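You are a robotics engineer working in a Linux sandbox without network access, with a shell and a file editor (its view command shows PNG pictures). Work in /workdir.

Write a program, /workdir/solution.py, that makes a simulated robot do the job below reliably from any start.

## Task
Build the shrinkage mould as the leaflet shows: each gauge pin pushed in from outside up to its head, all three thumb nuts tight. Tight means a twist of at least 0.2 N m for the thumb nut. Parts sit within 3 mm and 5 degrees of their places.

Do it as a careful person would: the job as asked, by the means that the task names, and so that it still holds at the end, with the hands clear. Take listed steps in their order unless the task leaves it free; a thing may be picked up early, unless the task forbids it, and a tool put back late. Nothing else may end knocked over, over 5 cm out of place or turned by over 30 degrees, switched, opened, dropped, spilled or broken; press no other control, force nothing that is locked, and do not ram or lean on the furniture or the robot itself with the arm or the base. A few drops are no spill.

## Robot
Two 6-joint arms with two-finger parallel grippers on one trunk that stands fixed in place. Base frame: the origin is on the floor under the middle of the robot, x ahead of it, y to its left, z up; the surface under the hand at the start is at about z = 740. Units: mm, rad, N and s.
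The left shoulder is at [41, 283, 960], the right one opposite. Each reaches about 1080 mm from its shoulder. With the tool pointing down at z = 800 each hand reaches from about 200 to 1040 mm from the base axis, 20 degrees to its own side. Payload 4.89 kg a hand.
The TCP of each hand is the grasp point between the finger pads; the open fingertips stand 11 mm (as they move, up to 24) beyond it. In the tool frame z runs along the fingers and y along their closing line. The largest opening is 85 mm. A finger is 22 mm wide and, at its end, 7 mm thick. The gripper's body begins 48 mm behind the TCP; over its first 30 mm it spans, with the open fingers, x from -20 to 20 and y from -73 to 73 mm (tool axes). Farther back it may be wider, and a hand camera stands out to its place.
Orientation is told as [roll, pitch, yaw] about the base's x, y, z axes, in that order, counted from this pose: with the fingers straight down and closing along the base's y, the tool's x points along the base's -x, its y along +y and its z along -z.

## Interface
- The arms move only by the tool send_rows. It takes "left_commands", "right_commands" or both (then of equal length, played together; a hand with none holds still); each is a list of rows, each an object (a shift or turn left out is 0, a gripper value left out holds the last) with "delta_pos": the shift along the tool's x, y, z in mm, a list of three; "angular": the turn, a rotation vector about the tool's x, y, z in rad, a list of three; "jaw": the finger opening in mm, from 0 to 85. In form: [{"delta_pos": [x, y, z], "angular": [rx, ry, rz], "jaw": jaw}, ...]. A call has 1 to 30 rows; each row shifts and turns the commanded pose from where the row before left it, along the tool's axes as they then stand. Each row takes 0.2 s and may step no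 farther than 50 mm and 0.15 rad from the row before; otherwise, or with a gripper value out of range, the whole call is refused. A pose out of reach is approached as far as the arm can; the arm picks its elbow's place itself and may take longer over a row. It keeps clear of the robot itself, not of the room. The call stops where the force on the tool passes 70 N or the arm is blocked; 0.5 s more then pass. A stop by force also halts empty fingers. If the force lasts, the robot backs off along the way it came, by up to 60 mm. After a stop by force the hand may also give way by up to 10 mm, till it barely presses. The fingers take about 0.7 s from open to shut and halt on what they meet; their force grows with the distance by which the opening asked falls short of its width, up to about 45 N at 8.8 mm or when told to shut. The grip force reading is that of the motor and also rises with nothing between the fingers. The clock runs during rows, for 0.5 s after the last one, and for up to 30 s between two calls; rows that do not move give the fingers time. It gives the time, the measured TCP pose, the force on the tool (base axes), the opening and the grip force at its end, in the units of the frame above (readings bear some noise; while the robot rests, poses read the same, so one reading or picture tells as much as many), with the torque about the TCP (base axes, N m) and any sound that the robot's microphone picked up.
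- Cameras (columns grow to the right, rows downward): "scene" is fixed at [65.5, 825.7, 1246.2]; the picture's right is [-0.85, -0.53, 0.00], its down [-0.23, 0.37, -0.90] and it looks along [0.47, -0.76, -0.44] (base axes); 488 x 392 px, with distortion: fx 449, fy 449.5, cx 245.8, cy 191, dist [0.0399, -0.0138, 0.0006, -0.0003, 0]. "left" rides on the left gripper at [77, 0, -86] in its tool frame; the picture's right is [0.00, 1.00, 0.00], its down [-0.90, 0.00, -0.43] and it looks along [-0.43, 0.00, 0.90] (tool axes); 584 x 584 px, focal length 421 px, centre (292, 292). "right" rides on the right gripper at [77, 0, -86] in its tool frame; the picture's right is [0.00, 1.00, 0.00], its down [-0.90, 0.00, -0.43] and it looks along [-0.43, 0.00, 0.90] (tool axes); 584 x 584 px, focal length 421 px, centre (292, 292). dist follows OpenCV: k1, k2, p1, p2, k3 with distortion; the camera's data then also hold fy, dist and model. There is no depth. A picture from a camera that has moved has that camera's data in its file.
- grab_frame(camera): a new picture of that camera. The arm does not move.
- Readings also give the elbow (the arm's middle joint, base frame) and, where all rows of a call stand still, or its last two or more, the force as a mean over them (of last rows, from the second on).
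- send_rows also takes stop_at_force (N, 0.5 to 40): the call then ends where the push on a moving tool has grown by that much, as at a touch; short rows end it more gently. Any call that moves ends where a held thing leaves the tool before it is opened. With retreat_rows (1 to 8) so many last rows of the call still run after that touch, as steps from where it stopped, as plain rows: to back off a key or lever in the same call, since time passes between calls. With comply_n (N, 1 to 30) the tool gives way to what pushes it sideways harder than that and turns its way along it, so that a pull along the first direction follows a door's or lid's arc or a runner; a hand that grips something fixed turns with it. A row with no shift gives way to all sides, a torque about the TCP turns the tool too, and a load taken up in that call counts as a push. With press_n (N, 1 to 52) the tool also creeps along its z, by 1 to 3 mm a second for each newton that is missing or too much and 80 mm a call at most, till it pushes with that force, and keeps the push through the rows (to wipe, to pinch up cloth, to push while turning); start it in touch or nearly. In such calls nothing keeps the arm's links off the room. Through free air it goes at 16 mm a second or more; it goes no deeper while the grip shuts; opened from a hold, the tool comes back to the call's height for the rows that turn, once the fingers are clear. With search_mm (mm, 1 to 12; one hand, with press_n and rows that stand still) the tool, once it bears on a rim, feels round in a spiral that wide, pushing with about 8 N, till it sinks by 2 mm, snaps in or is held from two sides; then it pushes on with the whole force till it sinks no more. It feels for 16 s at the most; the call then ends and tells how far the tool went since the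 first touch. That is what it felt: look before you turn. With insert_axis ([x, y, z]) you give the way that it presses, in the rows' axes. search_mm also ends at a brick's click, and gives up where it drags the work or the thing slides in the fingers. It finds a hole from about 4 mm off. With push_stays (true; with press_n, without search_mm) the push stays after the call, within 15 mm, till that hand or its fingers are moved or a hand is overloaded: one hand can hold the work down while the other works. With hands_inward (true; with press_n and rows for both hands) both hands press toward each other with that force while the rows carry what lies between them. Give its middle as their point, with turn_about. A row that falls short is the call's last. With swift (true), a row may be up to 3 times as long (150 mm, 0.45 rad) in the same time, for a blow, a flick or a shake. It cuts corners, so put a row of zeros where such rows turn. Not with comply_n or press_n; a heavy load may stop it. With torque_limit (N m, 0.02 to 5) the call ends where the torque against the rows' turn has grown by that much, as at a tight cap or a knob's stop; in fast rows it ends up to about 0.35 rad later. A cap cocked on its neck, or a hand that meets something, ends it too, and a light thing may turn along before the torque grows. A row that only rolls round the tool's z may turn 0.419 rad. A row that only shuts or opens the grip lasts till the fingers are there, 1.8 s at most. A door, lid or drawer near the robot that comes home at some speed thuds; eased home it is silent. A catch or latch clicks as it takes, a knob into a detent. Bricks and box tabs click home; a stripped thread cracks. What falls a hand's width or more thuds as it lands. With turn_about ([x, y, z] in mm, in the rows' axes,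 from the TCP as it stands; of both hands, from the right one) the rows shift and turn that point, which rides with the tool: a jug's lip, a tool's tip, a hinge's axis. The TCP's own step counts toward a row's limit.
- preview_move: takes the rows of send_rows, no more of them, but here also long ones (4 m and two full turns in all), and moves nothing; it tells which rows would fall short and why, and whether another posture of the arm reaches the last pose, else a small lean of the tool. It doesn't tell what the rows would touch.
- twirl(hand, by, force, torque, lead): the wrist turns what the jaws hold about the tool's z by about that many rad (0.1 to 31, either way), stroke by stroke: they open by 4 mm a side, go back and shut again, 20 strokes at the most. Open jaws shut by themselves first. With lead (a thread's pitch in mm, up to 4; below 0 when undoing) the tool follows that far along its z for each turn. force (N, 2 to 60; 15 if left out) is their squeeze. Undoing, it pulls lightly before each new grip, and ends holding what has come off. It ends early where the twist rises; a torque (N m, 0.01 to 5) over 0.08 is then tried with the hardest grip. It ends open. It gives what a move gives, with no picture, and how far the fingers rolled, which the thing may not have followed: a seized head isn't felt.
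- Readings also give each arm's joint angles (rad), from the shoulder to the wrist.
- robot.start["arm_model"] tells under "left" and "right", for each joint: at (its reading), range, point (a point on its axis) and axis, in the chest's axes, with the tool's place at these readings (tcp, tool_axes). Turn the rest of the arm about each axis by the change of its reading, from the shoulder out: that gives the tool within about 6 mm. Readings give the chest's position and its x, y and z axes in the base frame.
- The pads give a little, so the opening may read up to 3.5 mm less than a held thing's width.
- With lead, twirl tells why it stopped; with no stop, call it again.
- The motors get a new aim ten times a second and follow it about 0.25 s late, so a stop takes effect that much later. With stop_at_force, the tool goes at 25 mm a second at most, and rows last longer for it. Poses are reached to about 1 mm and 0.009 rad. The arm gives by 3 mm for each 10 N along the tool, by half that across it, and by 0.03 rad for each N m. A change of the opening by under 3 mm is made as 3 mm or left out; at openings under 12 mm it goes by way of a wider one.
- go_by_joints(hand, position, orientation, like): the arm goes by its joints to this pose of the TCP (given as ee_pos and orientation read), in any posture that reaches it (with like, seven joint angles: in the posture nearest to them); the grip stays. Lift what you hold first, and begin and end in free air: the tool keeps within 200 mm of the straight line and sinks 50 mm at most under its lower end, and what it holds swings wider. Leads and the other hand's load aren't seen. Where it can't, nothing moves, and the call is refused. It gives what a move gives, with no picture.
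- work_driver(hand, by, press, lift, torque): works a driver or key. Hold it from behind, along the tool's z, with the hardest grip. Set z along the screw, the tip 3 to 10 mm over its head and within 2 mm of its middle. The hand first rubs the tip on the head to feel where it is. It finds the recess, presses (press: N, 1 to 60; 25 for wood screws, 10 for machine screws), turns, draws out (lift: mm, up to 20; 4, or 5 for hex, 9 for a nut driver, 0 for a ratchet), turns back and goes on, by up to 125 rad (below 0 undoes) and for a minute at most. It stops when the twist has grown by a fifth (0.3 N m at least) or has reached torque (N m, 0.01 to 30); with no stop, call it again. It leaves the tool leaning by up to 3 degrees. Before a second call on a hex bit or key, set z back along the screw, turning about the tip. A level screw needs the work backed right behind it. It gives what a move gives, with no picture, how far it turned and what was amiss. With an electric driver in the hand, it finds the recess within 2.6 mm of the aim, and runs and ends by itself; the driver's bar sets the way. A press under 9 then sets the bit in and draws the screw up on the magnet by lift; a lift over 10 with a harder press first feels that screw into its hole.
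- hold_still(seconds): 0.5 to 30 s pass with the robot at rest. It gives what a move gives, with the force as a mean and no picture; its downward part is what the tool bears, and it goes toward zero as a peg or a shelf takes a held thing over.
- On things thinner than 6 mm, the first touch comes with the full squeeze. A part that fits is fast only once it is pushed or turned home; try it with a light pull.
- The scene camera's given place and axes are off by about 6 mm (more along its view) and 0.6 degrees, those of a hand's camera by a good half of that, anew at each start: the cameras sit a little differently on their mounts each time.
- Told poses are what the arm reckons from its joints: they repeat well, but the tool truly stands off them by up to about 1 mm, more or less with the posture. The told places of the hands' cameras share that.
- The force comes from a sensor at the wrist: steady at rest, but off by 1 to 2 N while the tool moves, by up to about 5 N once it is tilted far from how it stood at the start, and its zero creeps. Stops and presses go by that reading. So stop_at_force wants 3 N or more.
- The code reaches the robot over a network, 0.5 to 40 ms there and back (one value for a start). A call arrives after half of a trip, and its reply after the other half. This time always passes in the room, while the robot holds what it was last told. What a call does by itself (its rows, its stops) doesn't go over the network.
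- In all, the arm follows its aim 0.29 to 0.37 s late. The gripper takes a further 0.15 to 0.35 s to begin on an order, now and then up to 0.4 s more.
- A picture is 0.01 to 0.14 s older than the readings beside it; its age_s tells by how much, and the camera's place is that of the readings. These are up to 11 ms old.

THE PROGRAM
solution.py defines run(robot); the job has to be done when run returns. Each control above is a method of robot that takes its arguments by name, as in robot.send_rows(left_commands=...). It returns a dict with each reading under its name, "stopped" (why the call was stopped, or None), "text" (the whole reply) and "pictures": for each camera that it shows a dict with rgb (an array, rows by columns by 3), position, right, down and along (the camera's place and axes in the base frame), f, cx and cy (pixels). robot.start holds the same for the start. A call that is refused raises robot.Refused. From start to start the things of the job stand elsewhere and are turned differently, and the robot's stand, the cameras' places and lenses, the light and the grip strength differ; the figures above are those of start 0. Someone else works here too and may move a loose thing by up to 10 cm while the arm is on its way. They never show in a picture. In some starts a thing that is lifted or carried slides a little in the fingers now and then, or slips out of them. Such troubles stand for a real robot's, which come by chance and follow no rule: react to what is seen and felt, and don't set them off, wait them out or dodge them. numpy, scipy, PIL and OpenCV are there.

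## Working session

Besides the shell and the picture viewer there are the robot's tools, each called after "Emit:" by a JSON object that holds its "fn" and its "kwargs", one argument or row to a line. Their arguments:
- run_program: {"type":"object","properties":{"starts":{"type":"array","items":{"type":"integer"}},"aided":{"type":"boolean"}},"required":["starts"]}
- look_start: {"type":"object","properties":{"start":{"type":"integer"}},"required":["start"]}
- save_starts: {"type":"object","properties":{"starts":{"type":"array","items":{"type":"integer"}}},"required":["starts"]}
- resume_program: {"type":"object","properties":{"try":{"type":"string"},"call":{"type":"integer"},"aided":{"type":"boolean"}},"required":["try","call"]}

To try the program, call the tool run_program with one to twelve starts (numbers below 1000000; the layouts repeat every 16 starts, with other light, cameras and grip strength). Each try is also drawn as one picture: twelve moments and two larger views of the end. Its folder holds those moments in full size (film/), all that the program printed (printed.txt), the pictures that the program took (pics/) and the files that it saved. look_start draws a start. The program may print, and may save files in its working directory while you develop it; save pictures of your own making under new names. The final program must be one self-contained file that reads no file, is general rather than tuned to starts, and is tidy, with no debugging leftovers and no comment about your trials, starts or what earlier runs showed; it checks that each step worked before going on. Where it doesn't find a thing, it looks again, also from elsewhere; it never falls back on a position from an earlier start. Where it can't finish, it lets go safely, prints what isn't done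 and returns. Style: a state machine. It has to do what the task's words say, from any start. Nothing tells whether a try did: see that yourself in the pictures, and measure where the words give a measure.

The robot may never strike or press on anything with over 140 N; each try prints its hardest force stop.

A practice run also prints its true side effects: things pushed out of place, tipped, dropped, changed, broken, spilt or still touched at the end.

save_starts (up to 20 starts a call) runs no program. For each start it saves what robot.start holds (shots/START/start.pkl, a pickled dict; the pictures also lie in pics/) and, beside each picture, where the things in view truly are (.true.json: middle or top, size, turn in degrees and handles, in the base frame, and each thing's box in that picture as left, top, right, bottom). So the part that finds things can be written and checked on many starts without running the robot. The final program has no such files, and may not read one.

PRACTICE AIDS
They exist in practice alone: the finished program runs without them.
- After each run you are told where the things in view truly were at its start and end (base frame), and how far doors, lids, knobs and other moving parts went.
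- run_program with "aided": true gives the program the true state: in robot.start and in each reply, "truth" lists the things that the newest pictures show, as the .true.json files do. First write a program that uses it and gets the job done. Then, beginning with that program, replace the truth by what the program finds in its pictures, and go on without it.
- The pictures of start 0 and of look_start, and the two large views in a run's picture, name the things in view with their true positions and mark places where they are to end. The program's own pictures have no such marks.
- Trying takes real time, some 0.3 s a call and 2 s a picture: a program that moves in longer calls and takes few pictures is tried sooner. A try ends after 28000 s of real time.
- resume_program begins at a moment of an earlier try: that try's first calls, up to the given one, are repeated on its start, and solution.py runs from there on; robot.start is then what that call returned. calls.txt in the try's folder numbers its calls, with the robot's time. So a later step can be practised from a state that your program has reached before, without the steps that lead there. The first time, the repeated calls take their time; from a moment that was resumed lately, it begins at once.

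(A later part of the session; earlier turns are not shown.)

```bash
cd /workdir && ls && wc -l src/*.py && cat dev/build.sh && cat dev/log.sh && cat dev/stress.py && cat dev/dbg.py
```

```text
dev
pics
runs
shots
solution.py
src
src_bak1
src_bak2
src_bak3
start0
view
    14 src/00_head.py
   220 src/10_geometry.py
    44 src/20_gripper.py
   174 src/30_views.py
    91 src/40_parts.py
   547 src/50_finding.py
   246 src/55_bench.py
   213 src/60_arms.py
   387 src/70_planning.py
   492 src/80_job.py
  2428 total
#!/bin/bash
# build.sh [extra files]: src + dev/dbg.py -> solution.py and dev/sol.py;  build.sh final: strips #DBG lines
cd /workdir
if [ "$1" = final ]; then cat src/*.py | grep -v '#DBG$' > solution.py; else cat src/*.py dev/dbg.py > dev/sol.py; cat dev/sol.py "$@" > solution.py; fi
python3 -c "import ast;ast.parse(open('/workdir/solution.py').read())"
#!/bin/bash
# log.sh RUNDIR [from-pattern]: condensed log
grep -v "call send_rows {'stop_at.*changed by as much\|^\[\(choose\|inspect\|pick\|carry\|seat\|check\|start_pin\|push_home\)\|state at clock\|^   \(wall\|block\|base\|nut\|tray\|rack\|leaflet\|frame\|pin\) " $1/log.txt | awk -v p="${2:-MOVE}" '$0~p{f=1} f' | uniq | cut -c1-${3:-210} | sed 's/^   -> \(d[0-9]*\)_.*/@\1/' | awk '/^@/{t=$0;next} {print (t?t:"") $0; t=""}'
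DBG['drop']=dict(wall=.4,block=.3,pin=.3,nut=.35,frame=.7)


import time
np.set_printoptions(precision=2,suppress=True,linewidth=200)
DBG={'n':0}
import builtins
def dbg(*a):
    if 'bench' not in DBG: builtins.print(*a); return
    with open('log.txt','a') as f: builtins.print(*a,file=f)
def print(*a):
    dbg(*a)
    if 'bench' in DBG: builtins.print(str(a[0])[:70])
def dbg_state(job):
    import pickle
    b=job.bench
    pickle.dump(dict(base=b.base,fitted=b.fitted,loose=[(t.kind,t.T) for t in b.loose],fixtures=[(t.kind,t.T) for t in b.fixtures],spots=b.spots,
        hands=[(h.camera.mount,h.camera.offset,h.camera.gains,h.bias) for h in job.hands],busy=job.hands.index(job.busy)),open('state_%04d.pkl'%job.busy.clock,'wb'))
    dbg('   state at clock %.1f'%job.busy.clock)
def dbg_restore(job,blob):
    import pickle,base64
    d=pickle.loads(base64.b64decode(blob)); b=job.bench
    b.base,b.fitted,b.spots=d['base'],d['fitted'],d['spots']; b.loose=[Thing(*t) for t in d['loose']]; b.fixtures=[Thing(*t) for t in d['fixtures']]
    for h,(m,o,g,bias) in zip(job.hands,d['hands']):
        h.camera.mount,h.camera.offset,h.camera.gains,h.bias=m,o,g,bias; h.aim=h.pose=shifted(h.pose,bias)
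    job.busy=job.hands[d['busy']]
def extra_text(t): return ' / '.join(l for l in t.split('\n') if not l.startswith(('left_','right_','chest','clock')))[:400]
def dbg_things(b):
    for t in b.things(): dbg('  ',t.kind,'%.2f'%t.score,t.place,'yaw %.0f rise %.1f'%(heading(t.T),math.degrees(math.asin(np.clip(t.T[2,0],-1,1)))))
def dbg_move(m):
    tool=m.thing.T@inverse(m.grip.held); t2=m.goal.T@inverse(m.grip.held)
    dbg('   MOVE %s %s at'%(m.hand.side,m.thing.kind),np.round(m.thing.place),'->',m.goal.slot or np.round(m.goal.T[:3,3]),'cost %.1f grip %.1f open %.0f'%(m.cost,m.grip.cost,m.grip.opening),'held',np.round(m.grip.held[:3,3],1),'lean %.0f/%.0f'%(angle_between(tool[:3,2],-UP),angle_between(t2[:3,2],-UP)),'cpu %.0f'%time.process_time())
def dbg_draw(name,views,items,whole=0):
    ims=[]; DBG['n']+=1
    import pickle
    plain=lambda t:('bench',t.base,t.fitted,[plain(x) for x in t.loose],[plain(x) for x in t.fixtures],t.spots) if isinstance(t,Bench) else (t.kind,t.T)
    pickle.dump(([dict(png=cv2.imencode('.png',v.rgb)[1],told=v.told,mount=v.camera.mount,gains=v.camera.gains,f=v.f,centre=v.centre,jaw=v.jaw) for v in views],[plain(t) for t in items],plain(DBG['bench'])),open('d%03d_%s.pkl'%(DBG['n'],name),'wb'))
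    for v in views:
        if whole: sc=1.5; M=np.array([[sc,0,.25],[0,sc,.25]]); size=876
        else:
            t=items[0]; uv=v.project(t.place); r=np.linalg.norm(t.shape.skin,axis=1).max()*1.1+12
            size=600; sc=size/(2*r*v.f/np.linalg.norm(t.place-v.eye)); M=np.array([[sc,0,size/2-uv[0]*sc],[0,sc,size/2-uv[1]*sc]])
        im=cv2.warpAffine(v.rgb[:,:,::-1].copy(),M,(size,size),flags=cv2.INTER_CUBIC)
        for k,t in enumerate(items):
            shape,T=(t.mould_shape(),t.base) if isinstance(t,Bench) else (t.shape,t.T)
            p=carry(T,shape.outline(carry(inverse(T),v.eye))[0]); p=p[~v.fingers.hide(v.eye,p,0.3,0.995)]
            for u in v.project(p)*sc+M[:,2]:
                if abs(u).max()<1e4: cv2.circle(im,(int(u[0]*16),int(u[1]*16)),15,(0,0,255) if k==0 else (0,255,0),-1,cv2.LINE_AA,4)
        ims.append(im)
    if len(ims)==4: ims=[np.vstack(ims[:2]),np.vstack(ims[2:])]
    f='d%03d_%s.jpg'%(DBG['n'],name); cv2.imwrite(f,np.hstack(ims),[1,88]); dbg('   ->',f)
def dbg_rows(hand,rows,options):
    """stress test: opens the fingers at a random row of a carry"""
    p=DBG.get('drop')
    if not p or hand.load is None or options: return rows
    dice=DBG.setdefault('dice',np.random.default_rng(int(hand.pose[0,3]*1000)))
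    if DBG.pop('lift',0):
        k=hand.load.kind; n=DBG.setdefault('dropped',collections.Counter())
        DBG['at']=None
        if dice.random()<p[k] and n[k]<2: DBG['at']=(dice.random(),dice.random()<0.2)
        lift=True
    else: lift=False
    if DBG.get('at') and len(rows)>4 and (DBG['at'][1] or not lift):
        i=int(DBG['at'][0]*(len(rows)-2)); rows=[dict(r) for r in rows[:min(i+4,len(rows))]]+[{}]*2
        rows=rows[:30]; rows[i]['jaw']=min(hand.width+14,85.); DBG['at']=None; DBG['dropped'][hand.load.kind]+=1
        dbg('   FORCED DROP',hand.load.kind,i,lift)
        hand.note(hand.robot.send_rows(**{hand.side+'_commands':rows})); hand.aim=hand.pose
        return [{'jaw':0.0},{}]
    return rows
```

```bash
cd /workdir && cat src/00_head.py src/80_job.py
```

```text
"""Builds the shrinkage mould: walls, end blocks, gauge pins, top frame, thumb nuts."""

import collections
import functools
import itertools
import math

import cv2
import numpy as np
from scipy.optimize import least_squares
from scipy.spatial import cKDTree
from scipy.spatial.transform import Rotation

LOOKS = ("any", "brass", "hole", "dark")


# --------------------------------------------------------------------------- the job

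SURVEY_LEVEL = 1045.0
SURVEY = ((470, 340, 10), (470, 110, 10), (640, 200, 8), (780, 25, 0), (830, 150, 0), (850, 330, 0), (850, 520, 0),
          (670, 540, 8), (450, 540, 10))
LOOKOUTS = ((0, 25, 0), (0, 15, 25), (0, 15, -25), (40, -10, 0), (70, 25, 0), (-40, -10, 0), (-70, 25, 0),
            (0, -5, 0), (0, -25, 0), (60, -25, 0), (-60, -25, 0), (0, -15, 20), (0, -15, -20))
PARKING = (400, 660, 1060)
MOST_SETBACKS, MOST_REVIEWS, MOST_TURNS, MOST_SECONDS, SEARCH_REACH = 20, 4, 15, 9000, 210
MOST_SECONDS = 3600  #DBG


def aimed_at(place, distance, yaw, pitch, roll):
    """The tool's pose that has a place in the clear upper middle of its camera's picture."""
    T = tool_pose((0, 0, 0), yaw, pitch, roll)
    return shifted(T, place - carry(T @ CAMERA_IN_TOOL, (0, -0.13 * distance, distance)))


class Job:
    """The state machine. Each state is a method that does one step, checks it, and gives the next state."""

    def __init__(self, robot):
        self.hands = [Hand(robot, side) for side in ("left", "right")]
        self.failures = (Trouble, robot.Refused, ArithmeticError, LookupError, ValueError)
        self.bench, self.move, self.busy, self.parked = Bench(), None, self.hands[0], set()
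        self.setbacks, self.reviews, self.trouble_spot = 0, 0, None

    def run(self):
        state = self.survey
        DBG['bench'] = self.bench  #DBG
        if 'resume' in DBG: dbg_restore(self, DBG['resume']); state = self.choose  #DBG
        while state:
            dbg(f"[{state.__name__}]")  #DBG
            try:
                state = state()
            except self.failures as trouble:
                print(f"{state.__name__}: {trouble}")
                if not isinstance(trouble, Trouble): import traceback; dbg('CRASH', traceback.format_exc())  #DBG
                dbg('TROUBLE', self.busy.side, self.busy.pose[:3, 3], self.busy.width, self.busy.clock)  #DBG
                self.setbacks += 1
                if self.trouble_spot is None:
                    self.trouble_spot = np.r_[self.busy.pose[:2, 3], BENCH]
                state = self.recover
            if state and (self.setbacks >= MOST_SETBACKS or self.busy.clock > MOST_SECONDS):
                state = self.finish

    # ----- moving and looking

    def park(self, hand):
        poses = Planner(self.bench).route(hand, tool_pose(PARKING * hand.arm.flip), OPEN)
        if poses is None:
            raise Trouble(f"the {hand.side} hand has no clear way out")
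        hand.move(poses, jaw=OPEN)
        self.parked.add(hand)

    def other(self, hand):
        return self.hands[hand is self.hands[0]]

    def travel(self, hand, T, jaw=None):
        """Takes a hand to a pose over the top of everything, with the other hand out of the way."""
        if self.other(hand) not in self.parked and self.other(hand).load is None:
            self.park(self.other(hand))
        self.busy = hand
        self.parked.discard(hand)
        poses = Planner(self.bench).route(hand, T, jaw)
        if poses is None:
            raise Trouble(f"the {hand.side} hand has no clear way")
        hand.move(poses, jaw=jaw)

    def hover(self, hand, T):
        return lifted(T, np.vstack([hand.outline(), gripper_skin(20)]), self.bench.ceiling())

    def views_of(self, hand, place, count, distances):
        """Views of a place from several sides. Each setback starts them from another side."""
        views, planner, first = [], Planner(self.bench), 2 * (self.setbacks // 2) % len(LOOKOUTS)
        for angles in LOOKOUTS[first:] + LOOKOUTS[:first]:
            for T in (aimed_at(place, distance, *angles) for distance in distances):
                if len(views) < count and planner.gap(hand, T, hand.outline(OPEN), 25) >= 25 and planner.route(hand, T):
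                    self.travel(hand, T, OPEN)
                    views.append(hand.look())
                    break
        return views

    def look_twice(self, hand, hover):
        """A view from beside a hovering pose, and one from that pose itself."""
        planner, views = Planner(self.bench), []
        beside = [shifted(hover, about(UP, heading(hover)) @ (x, y, 10)) for x in (-35, 20) for y in (-65, 65)]
        beside = sorted(beside[:2], key=lambda T: apart(T, hand.aim)) + beside[2:]
        clear = (T for T in beside if planner.gap(hand, T, hand.outline(OPEN), 9) >= 9 and planner.route(hand, T))
        for T in (next(clear, shifted(hover, 25 * UP)), hover):
            self.travel(hand, T, OPEN)
            views.append(hand.look())
        return views

    def nearest_hand(self, place):
        return self.busy if abs(place[1]) < 150 else self.hands[0 if place[1] > 0 else 1]

    # ----- getting to know the bench

    def survey(self):
        """Looks over the whole bench."""
        pictures, new = {hand: [] for hand in self.hands}, self.bench.spots is None
        offset = 25.0 * (self.setbacks % 3) * np.array([-1, 1, -1])
        for hand in self.hands:
            for x, y, pitch in SURVEY:
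                T = tool_pose((offset + (x, y, SURVEY_LEVEL)) * hand.arm.flip, 0, pitch)
                if Planner(self.bench).route(hand, T):
                    self.travel(hand, T, OPEN)
                    pictures[hand].append(hand.picture())
        if new:
            self.get_bearings(pictures)
        views = [View(picture, hand.camera, OPEN) for hand in self.hands for picture in pictures[hand]]
        if new:
            self.bench.fixtures = find_leaflet(views) or self.bench.fixtures
            self.bench.find_upright_parts(views, BENCH_AREA)
            self.bench.find_fixtures(views)
            self.bench.find_fallen_parts(views, BENCH_AREA)
        else:
            self.bench.take_stock(views, BENCH_AREA)
        dbg_things(self.bench)  #DBG
        return self.choose

    def get_bearings(self, pictures):
        """Finds the base, and learns from its dowels how each camera sits and how the arms differ."""
        views, found = {}, []
        for hand in self.hands:
            hand.camera.balance([picture["rgb"] for picture in pictures[hand]])
            views[hand] = [View(picture, hand.camera, OPEN) for picture in pictures[hand]]
        everything = sum(views.values(), [])
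        base, self.bench.fixtures = find_dowel_pattern(everything), find_leaflet(everything)
        if base is None or not self.bench.fixtures:
            raise Trouble("the base or the leaflet is not to be seen")
        for hand in reversed(self.hands):
            close = self.views_of(hand, base[:3, 3], 6, (260, 320, 380))
            seen = calibrate(hand.camera, views[hand] + close, base)
            if seen is None:
                raise Trouble(f"the {hand.side} camera could not be calibrated")
            found.append(stud_side(close, seen))
            dbg(hand.side, len(close), found[-1][:3, 3], heading(found[-1]), hand.camera.mount[:3, 3])  #DBG
        if turned(*found) > 3 or apart(*found) > 8:
            raise Trouble("the cameras don't agree about the base")
        self.bench.base = pose(np.r_[np.mean([T[:2, 3] for T in found], axis=0), BENCH], found[0][:3, :3])
        for hand, T in zip(reversed(self.hands), found):
            hand.allow_for(self.bench.base[:3, 3] - T[:3, 3])

    # ----- taking a part

    def choose(self):
        """Picks the next part in the leaflet's order, strays on the base first."""
        kind, self.trouble_spot = self.bench.next_kind(), None
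        dbg_state(self)  #DBG
        if kind is None:
            return self.review
        things = self.bench.loose_of(kind)
        strays = [thing for thing in things if self.bench.lies_on_base(thing)]
        self.move = plan_move(self.bench, self.hands, strays)
        if self.move is None or self.move.grip.style == PUSH:
            self.move = plan_room(self.bench, self.hands, strays) or self.move
        self.move = self.move or plan_move(self.bench, self.hands, things)
        if self.move is None:
            self.trouble_spot = self.bench.base[:3, 3]
            if things:
                self.trouble_spot = self.bench.forget(things[self.setbacks % len(things)])
            raise Trouble(f"no {kind} can be taken")
        dbg_move(self.move)  #DBG
        return self.inspect

    def inspect(self):
        """Looks closely at the chosen part, and plans the move anew from where it truly is."""
        _, hand, thing, grip, goal = self.move
        views = self.look_twice(hand, self.hover(hand, thing.T @ inverse(grip.held)))
        blockers = bodies_of(self.bench.things(thing))
        seen = seen_again(thing, views, blockers, (7, 5, 3, 2, 2))
        dbg_draw('inspect', views, [seen or thing])  #DBG
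        if seen is None or refit(seen, views[-1:], blockers, (2,)).score < 0.7 * seen.score:
            self.trouble_spot = self.bench.forget(thing)
            raise Trouble(f"the {thing.kind} is not where it was")
        dbg('   seen %.2f' % seen.score, seen.place - thing.place, 'yaw %.2f rise %.1f z %.1f' % (heading(seen.T) - heading(thing.T), math.degrees(math.asin(np.clip(seen.T[2, 0], -1, 1))), seen.place[2] - BENCH))  #DBG
        thing.T = self.bench.likeliest_pose(seen, thing)
        same = Planner(self.bench, thing).into_slot([hand], thing, np.inf) if goal.slot else None
        self.move = same or plan_move(self.bench, self.hands, [thing])
        if self.move is None:
            raise Trouble(f"the {thing.kind} can't be taken")
        dbg_move(self.move)  #DBG
        if self.move.hand is not hand:
            self.setbacks += 1
            return self.inspect
        return self.push if self.move.grip.style == PUSH else self.pick

    def reach_down(self):
        """Brings the fingers round or beside the chosen part, feeling their way over the last stretch."""
        _, hand, thing, grip, _ = self.move
        tool = thing.T @ inverse(grip.held)
        before = shifted(tool, 45 * way_in(tool))
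        self.bench.failed.append(tool)
        self.travel(hand, self.hover(hand, before), grip.opening)
        hand.move([before])
        if not hand.feel(shifted(tool, 5 * way_in(tool)), 6, 5):
            hand.feel(tool, 5, 2.5)
        if apart(hand.aim, tool) > 2:
            hand.move([before], 15)
            raise Trouble(f"the fingers met something on their way to the {thing.kind}")

    def pick(self):
        _, hand, thing, grip, goal = self.move
        self.reach_down()
        hand.take(thing, grip)
        self.bench.forget(thing)
        if thing.kind in ROUND and grip.style != ROUGH:
            view = hand.look()
            offset, plainness = brass_offset(hand.load, view)
            dbg('   taken %.1f %.2f' % (offset, plainness)); dbg_draw('taken', [view], [Thing(thing.kind, view.tool @ hand.load.T)])  #DBG
            if abs(offset) > 3.5 or plainness < (0.15 if grip.style == SOUND else 0.03):
                hand.release(RELEASE_SLACK)
                raise Trouble(f"the {thing.kind} is not between the fingers as it should be")
            hand.load.T = shifted(hand.load.T, offset * X_AXIS)
        self.bench.failed.pop()
        if goal.slot and self.bench.started_slot(thing):
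            return self.tighten
        DBG['lift'] = 1  #DBG
        hand.move([shifted(hand.aim, 3 * UP), shifted(hand.aim, 10 * UP), self.hover(hand, hand.aim)], 15)
        return self.carry

    def push(self):
        """Pushes a pin home, or a part that can't be taken aside, with the shut fingers."""
        _, hand, thing, grip, goal = self.move
        self.reach_down()
        start, way = hand.aim, goal.T[:3, 0] if goal.slot else unit(goal.T[:3, 3] - thing.place)
        hand.feel(shifted(start, way * (apart(thing.T, goal.T) + PUSH_GAP + 3)), 12, 2 if goal.slot else 5)
        dbg('   pushed %.1f of %.1f' % (apart(start, hand.aim), apart(thing.T, goal.T)), hand.force)  #DBG
        self.bench.forget(thing)
        self.trouble_spot = thing.place + (hand.aim - start)[:3, 3]
        hand.move([shifted(hand.aim, -PUSH_GAP * way)])
        self.let_go(hand)
        self.setbacks += 1
        return self.check if goal.slot else self.search

    # ----- bringing it to its place

    def carry(self):
        """Brings the held part over its goal, and sees how it sits in the fingers and where the mould is."""
        _, hand, thing, grip, goal = self.move
        self.travel(hand, self.hover(hand, entry_of(thing.kind, goal) @ inverse(hand.load.T)))
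        if grip.style == ROUGH:
            return self.put_down
        view = self.look_at_load()
        if goal.in_air:
            return self.hand_over
        if not goal.slot:
            return self.put_down
        in_base = inverse(self.bench.base) @ goal.T
        if not self.bench.place_base([view], [Thing(thing.kind, view.tool @ hand.load.T)]):
            raise Trouble("the mould is not where it was")
        goal = goal._replace(T=self.bench.base @ in_base)
        self.move = self.move._replace(goal=goal)
        if thing.kind not in ROUND and Planner(self.bench).putting(hand, thing, grip._replace(held=hand.load.T), goal) is None:
            raise Trouble(f"the {thing.kind} can't be set in as it now sits in the fingers")
        return {"pin": self.start_pin, "nut": self.start_nut}.get(thing.kind, self.seat)

    def look_at_load(self):
        """Sees how the held part sits in the fingers. A pin or nut that has slid is not brought to its slot."""
        _, hand, thing, _, goal = self.move
        view = hand.look()
        if thing.kind in ROUND:
            offset, plainness = brass_offset(hand.load, view)
            dbg('   brass %.1f %.2f' % (offset, plainness))  #DBG
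            unsure = abs(offset) > 1.1 or plainness < 0.15
        else:
            hand.load = seen_in_hand(hand.load, view)
            unsure = hand.load.score < 0.3
        dbg_draw('carry', [view], [Thing(hand.load.kind, view.tool @ hand.load.T), self.bench], 1)  #DBG
        if unsure and goal.slot:
            raise Trouble(f"the {thing.kind} has slid in the fingers")
        return view

    def tool_at(self, T):
        return T @ inverse(self.move.hand.load.T)

    def short_of_goal(self):
        """How far the held part still has to go: a pin along itself, anything else downward."""
        _, hand, thing, _, goal = self.move
        rest = (goal.T - hand.pose @ hand.load.T)[:3, 3]
        dbg('   rest', rest, hand.force)  #DBG
        return rest @ (goal.T[:3, 0] if thing.kind == "pin" and goal.slot else -UP)

    def is_home(self):
        """Whether the held part is all the way in. If it seems not, it may just have slid in the fingers."""
        if self.short_of_goal() > 1.5 and self.move.thing.kind not in ROUND:
            self.look_at_load()
        return self.short_of_goal() < 1.8

    def lower(self, free, force, beyond=2.5):
        """Brings the held part down to its goal, feeling its way over the last part."""
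        hand, tool = self.move.hand, self.tool_at(self.move.goal.T)
        hand.move([self.hover(hand, tool), shifted(tool, (free + 6) * UP)], 25)
        hand.feel(shifted(tool, -beyond * UP), force, 2)

    def let_go(self, hand):
        hand.release(RELEASE_SLACK)
        hand.move([shifted(hand.aim, 8 * UP), self.hover(hand, shifted(hand.aim, 8 * UP))], 25)

    def put_down(self):
        _, hand, thing, grip, goal = self.move
        self.lower(8 if grip.style == SOUND else 36, 4, 15 if grip.style == ROUGH else 2.5)
        self.short_of_goal()  #DBG
        self.bench.loose.append(Thing(thing.kind, goal.T))
        self.let_go(hand)
        self.setbacks += 1
        if grip.style == ROUGH:
            self.trouble_spot = goal.T[:3, 3]
        return self.choose if self.trouble_spot is None else self.search

    def hand_over(self):
        """The other hand takes the held wall across its thickness, so that it can stand it up."""
        giver, planner = self.move.hand, Planner(self.bench)
        hand = self.other(giver)
        grip, wall = planner.taking_over(hand, giver), Thing("wall", giver.pose @ giver.load.T)
        before = pose((0, 0, -75))
        self.travel(hand, wall.T @ inverse(grip.held) @ before, grip.opening)
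        view = hand.look()
        fingers = Bodies([solid.placed(giver.pose) for solid in finger_solids(40) + HAND_SOLIDS])
        T, score = fit_edges([view], wall.shape, wall.T, (1, 1, 1, 1, 1, 1), (5, 3, 2), blockers=fingers)
        dbg('   handed %.2f' % score, (T - wall.T)[:3, 3], turned(T, wall.T)); dbg_draw('over', [view], [Thing('wall', T)], 1)  #DBG
        tool = T @ inverse(grip.held)
        if score < 0.3:
            raise Trouble("the wall is not seen in the other hand")
        try:
            hand.move([tool @ before, tool @ pose((0, 0, -35))], 15)
            if hand.feel(tool, 5, 5):
                raise Trouble("the fingers met the wall")
            hand.take(Thing("wall", T), grip)
        except Trouble:
            hand.move([tool @ before], 15)
            raise
        giver.release(20)
        giver.move([giver.aim @ before], 15)
        self.park(giver)
        self.move = planner.onward(self.hands, hand, grip, slots=True)
        if self.move is None:
            raise Trouble("there is no place for the wall")
        dbg_move(self.move)  #DBG
        return self.carry

    def seat(self):
        """Sets a wall or a block on its dowels, or the frame on its studs."""
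        _, hand, thing, _, _ = self.move
        self.lower(ENTRY[thing.kind], 12)
        if not self.is_home():
            hand.press(15, search_mm=3)
            if not self.is_home():
                raise Trouble(f"the {thing.kind} does not go down")
        self.let_go(hand)
        return self.check

    def start_pin(self):
        """Brings the held pin down in front of its hole."""
        _, hand, _, _, goal = self.move
        tool = self.tool_at(entry_of("pin", goal))
        hand.move([self.hover(hand, tool), shifted(tool, 25 * UP)], 25)
        if hand.feel(tool, 6, 5):
            raise Trouble("something is in the way of the pin")
        self.look_at_load()
        return self.push_home

    def push_home(self):
        _, hand, _, _, goal = self.move
        way = goal.T[:3, 0]
        hand.feel(shifted(hand.aim, way * (self.short_of_goal() + 3)), 12, 2)
        if not self.is_home():
            hand.press(14, search_mm=3, insert_axis=(way @ hand.aim[:3, :3]).tolist())
            if not self.is_home():
                hand.move([shifted(hand.aim, -way * max(ENTRY["pin"] + 6 - self.short_of_goal(), 0))], 5)
                raise Trouble("the pin does not go in")
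        self.let_go(hand)
        return self.check

    def start_nut(self):
        """Sets the held nut on its stud."""
        self.lower(ENTRY["nut"], 4)
        if not 2 < self.short_of_goal() < ENTRY["nut"] + 6:
            raise Trouble("the nut does not sit on its stud")
        return self.tighten

    def thread(self, T, step):
        """The poses in which the hand can follow the nut's thread from T on, in steps of so many degrees."""
        hand, stud, planner = self.move.hand, self.move.goal.T[:3, 3], Planner(self.bench)
        points, angles = gripper_skin(round(NUT_WIDTH + RELEASE_SLACK + 4)), step * np.arange(1, 2 * MOST_ROWS)
        poses = (pose(stud + UP * NUT_PITCH * a / 360, about(UP, a)) @ pose(-stud) @ T for a in angles)
        return [T, *itertools.takewhile(lambda P: hand.arm.reaches(P) and planner.gap(hand, P, points, 1) > 0, poses)]

    def tighten(self):
        """Runs the nut down stroke by stroke until it bears, then draws it tight slowly with the hardest grip."""
        hand, turns, twist = self.move.hand, 0.0, 0.0
        hand.load = None
        while turns < MOST_TURNS:
            if twist < NUT_BEARS:
                stroke = self.thread(hand.aim, -8)
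                twist = hand.turn_nut(stroke, NUT_WIDTH - 5, NUT_BEARS)
                turns += max(8 * len(stroke), 60) / 360
            else:
                twist = hand.turn_nut(self.thread(hand.aim, -2)[:MOST_ROWS], 0, NUT_TIGHT + 0.05)
                turns += 1
                if twist > NUT_TIGHT:
                    dbg('   tight %.2f after %.1f turns, clock %.0f' % (twist, turns, hand.clock))  #DBG
                    self.let_go(hand)
                    return self.check
            rise = BENCH + FRAME_TOP + 3.0 - carry(hand.aim, gripper_skin(round(NUT_WIDTH)))[:, 2].min()
            hand.move(self.thread(shifted(hand.aim, rise * UP), 8))
        raise Trouble("the nut does not get tight")

    def check(self):
        """Sees whether the part that was just let go sits in its slot."""
        _, hand, thing, _, goal = self.move
        if hand.width < 10:
            hand.set_jaw(OPEN)
        view = hand.look()
        dbg('   clock %.0f' % hand.clock); dbg_draw('check', [view], [Thing(thing.kind, goal.T)])  #DBG
        if not self.bench.is_filled(goal.slot, [view]):
            raise Trouble(f"the {thing.kind} is not seen in its place")
        self.bench.fit(goal.slot)
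        self.setbacks, self.bench.failed = 0, []
        return self.choose

    # ----- after a trouble

    def recover(self):
        """Gets the hands clear. A part that is still held is put down, to be taken afresh."""
        for hand in self.hands:
            hand.confirm_load()
        hand = self.other(self.busy) if self.other(self.busy).load else self.busy
        if hand.load is None:
            self.let_go(hand)
            return self.survey if self.bench.spots is None else self.search
        hand.move([self.hover(hand, shifted(hand.aim, UP))], 15)
        move = Planner(self.bench).onward(self.hands, hand, self.move.grip, slots=False)
        if move is None:
            hand.set_down_here()
            return self.recover
        self.move = move
        dbg_move(self.move)  #DBG
        return self.carry

    def search(self):
        """Looks round the place of a trouble, and over the whole bench if a part is still missing."""
        spot = np.r_[self.trouble_spot[:2], BENCH + 10]
        views = self.views_of(self.nearest_hand(spot), spot, 4, (330, 280, 400))
        area = (spot[:2, None] + (-SEARCH_REACH, SEARCH_REACH)).ravel()
        self.bench.take_stock(views, area)
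        dbg_draw('search', views, self.bench.things(), 1)  #DBG
        return self.survey if self.bench.missing_kinds() else self.choose

    # ----- the end

    def review(self):
        """Looks at all pins and nuts once more. One that is out of its place is taken up again."""
        self.reviews, views = self.reviews + 1, []
        for place in carry(self.bench.base, [(x, 0, WALL_TOP) for x in (-105, 105)]):
            views += self.views_of(self.nearest_hand(place), place, 4, (240, 300, 360))
        self.bench.place_base(views)
        dbg_draw('review', views[::2], [self.bench], 1)  #DBG
        for slot in [slot for slot in self.bench.fitted if slot[0] in ROUND]:
            T = self.bench.slot_pose(slot)
            seen = self.bench.seen_at_slot(slot, facing(views, T))
            if seen is None:
                del self.bench.fitted[slot]
                self.trouble_spot = T[:3, 3]
            elif -carry(inverse(T), seen.place)[0] > (1.2 if slot[0] == "pin" and self.reviews == 1 else PLAY[slot[0]]):
                self.bench.unfit(slot, seen.T)
        if self.bench.next_kind() is None or self.reviews >= MOST_REVIEWS:
            return self.finish
        return self.choose if self.trouble_spot is None else self.search

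    def finish(self):
        """Lets go of what is held, takes the hands clear, and tells what isn't done."""
        for hand in self.hands:
            try:
                if hand.load:
                    hand.set_down_here()
                    self.let_go(hand)
                self.park(hand)
            except self.failures as trouble:
                print(f"finish: {trouble}")
        undone = [f"{len(self.bench.free_slots(kind))} x {kind}" for kind in SLOTS if self.bench.free_slots(kind)]
        print("Not done: " + ", ".join(undone) if undone else "The mould is built.")
        dbg('clock %.0f cpu %.0f' % (self.busy.clock, time.process_time()))  #DBG
        return None


def run(robot):
    Job(robot).run()
```

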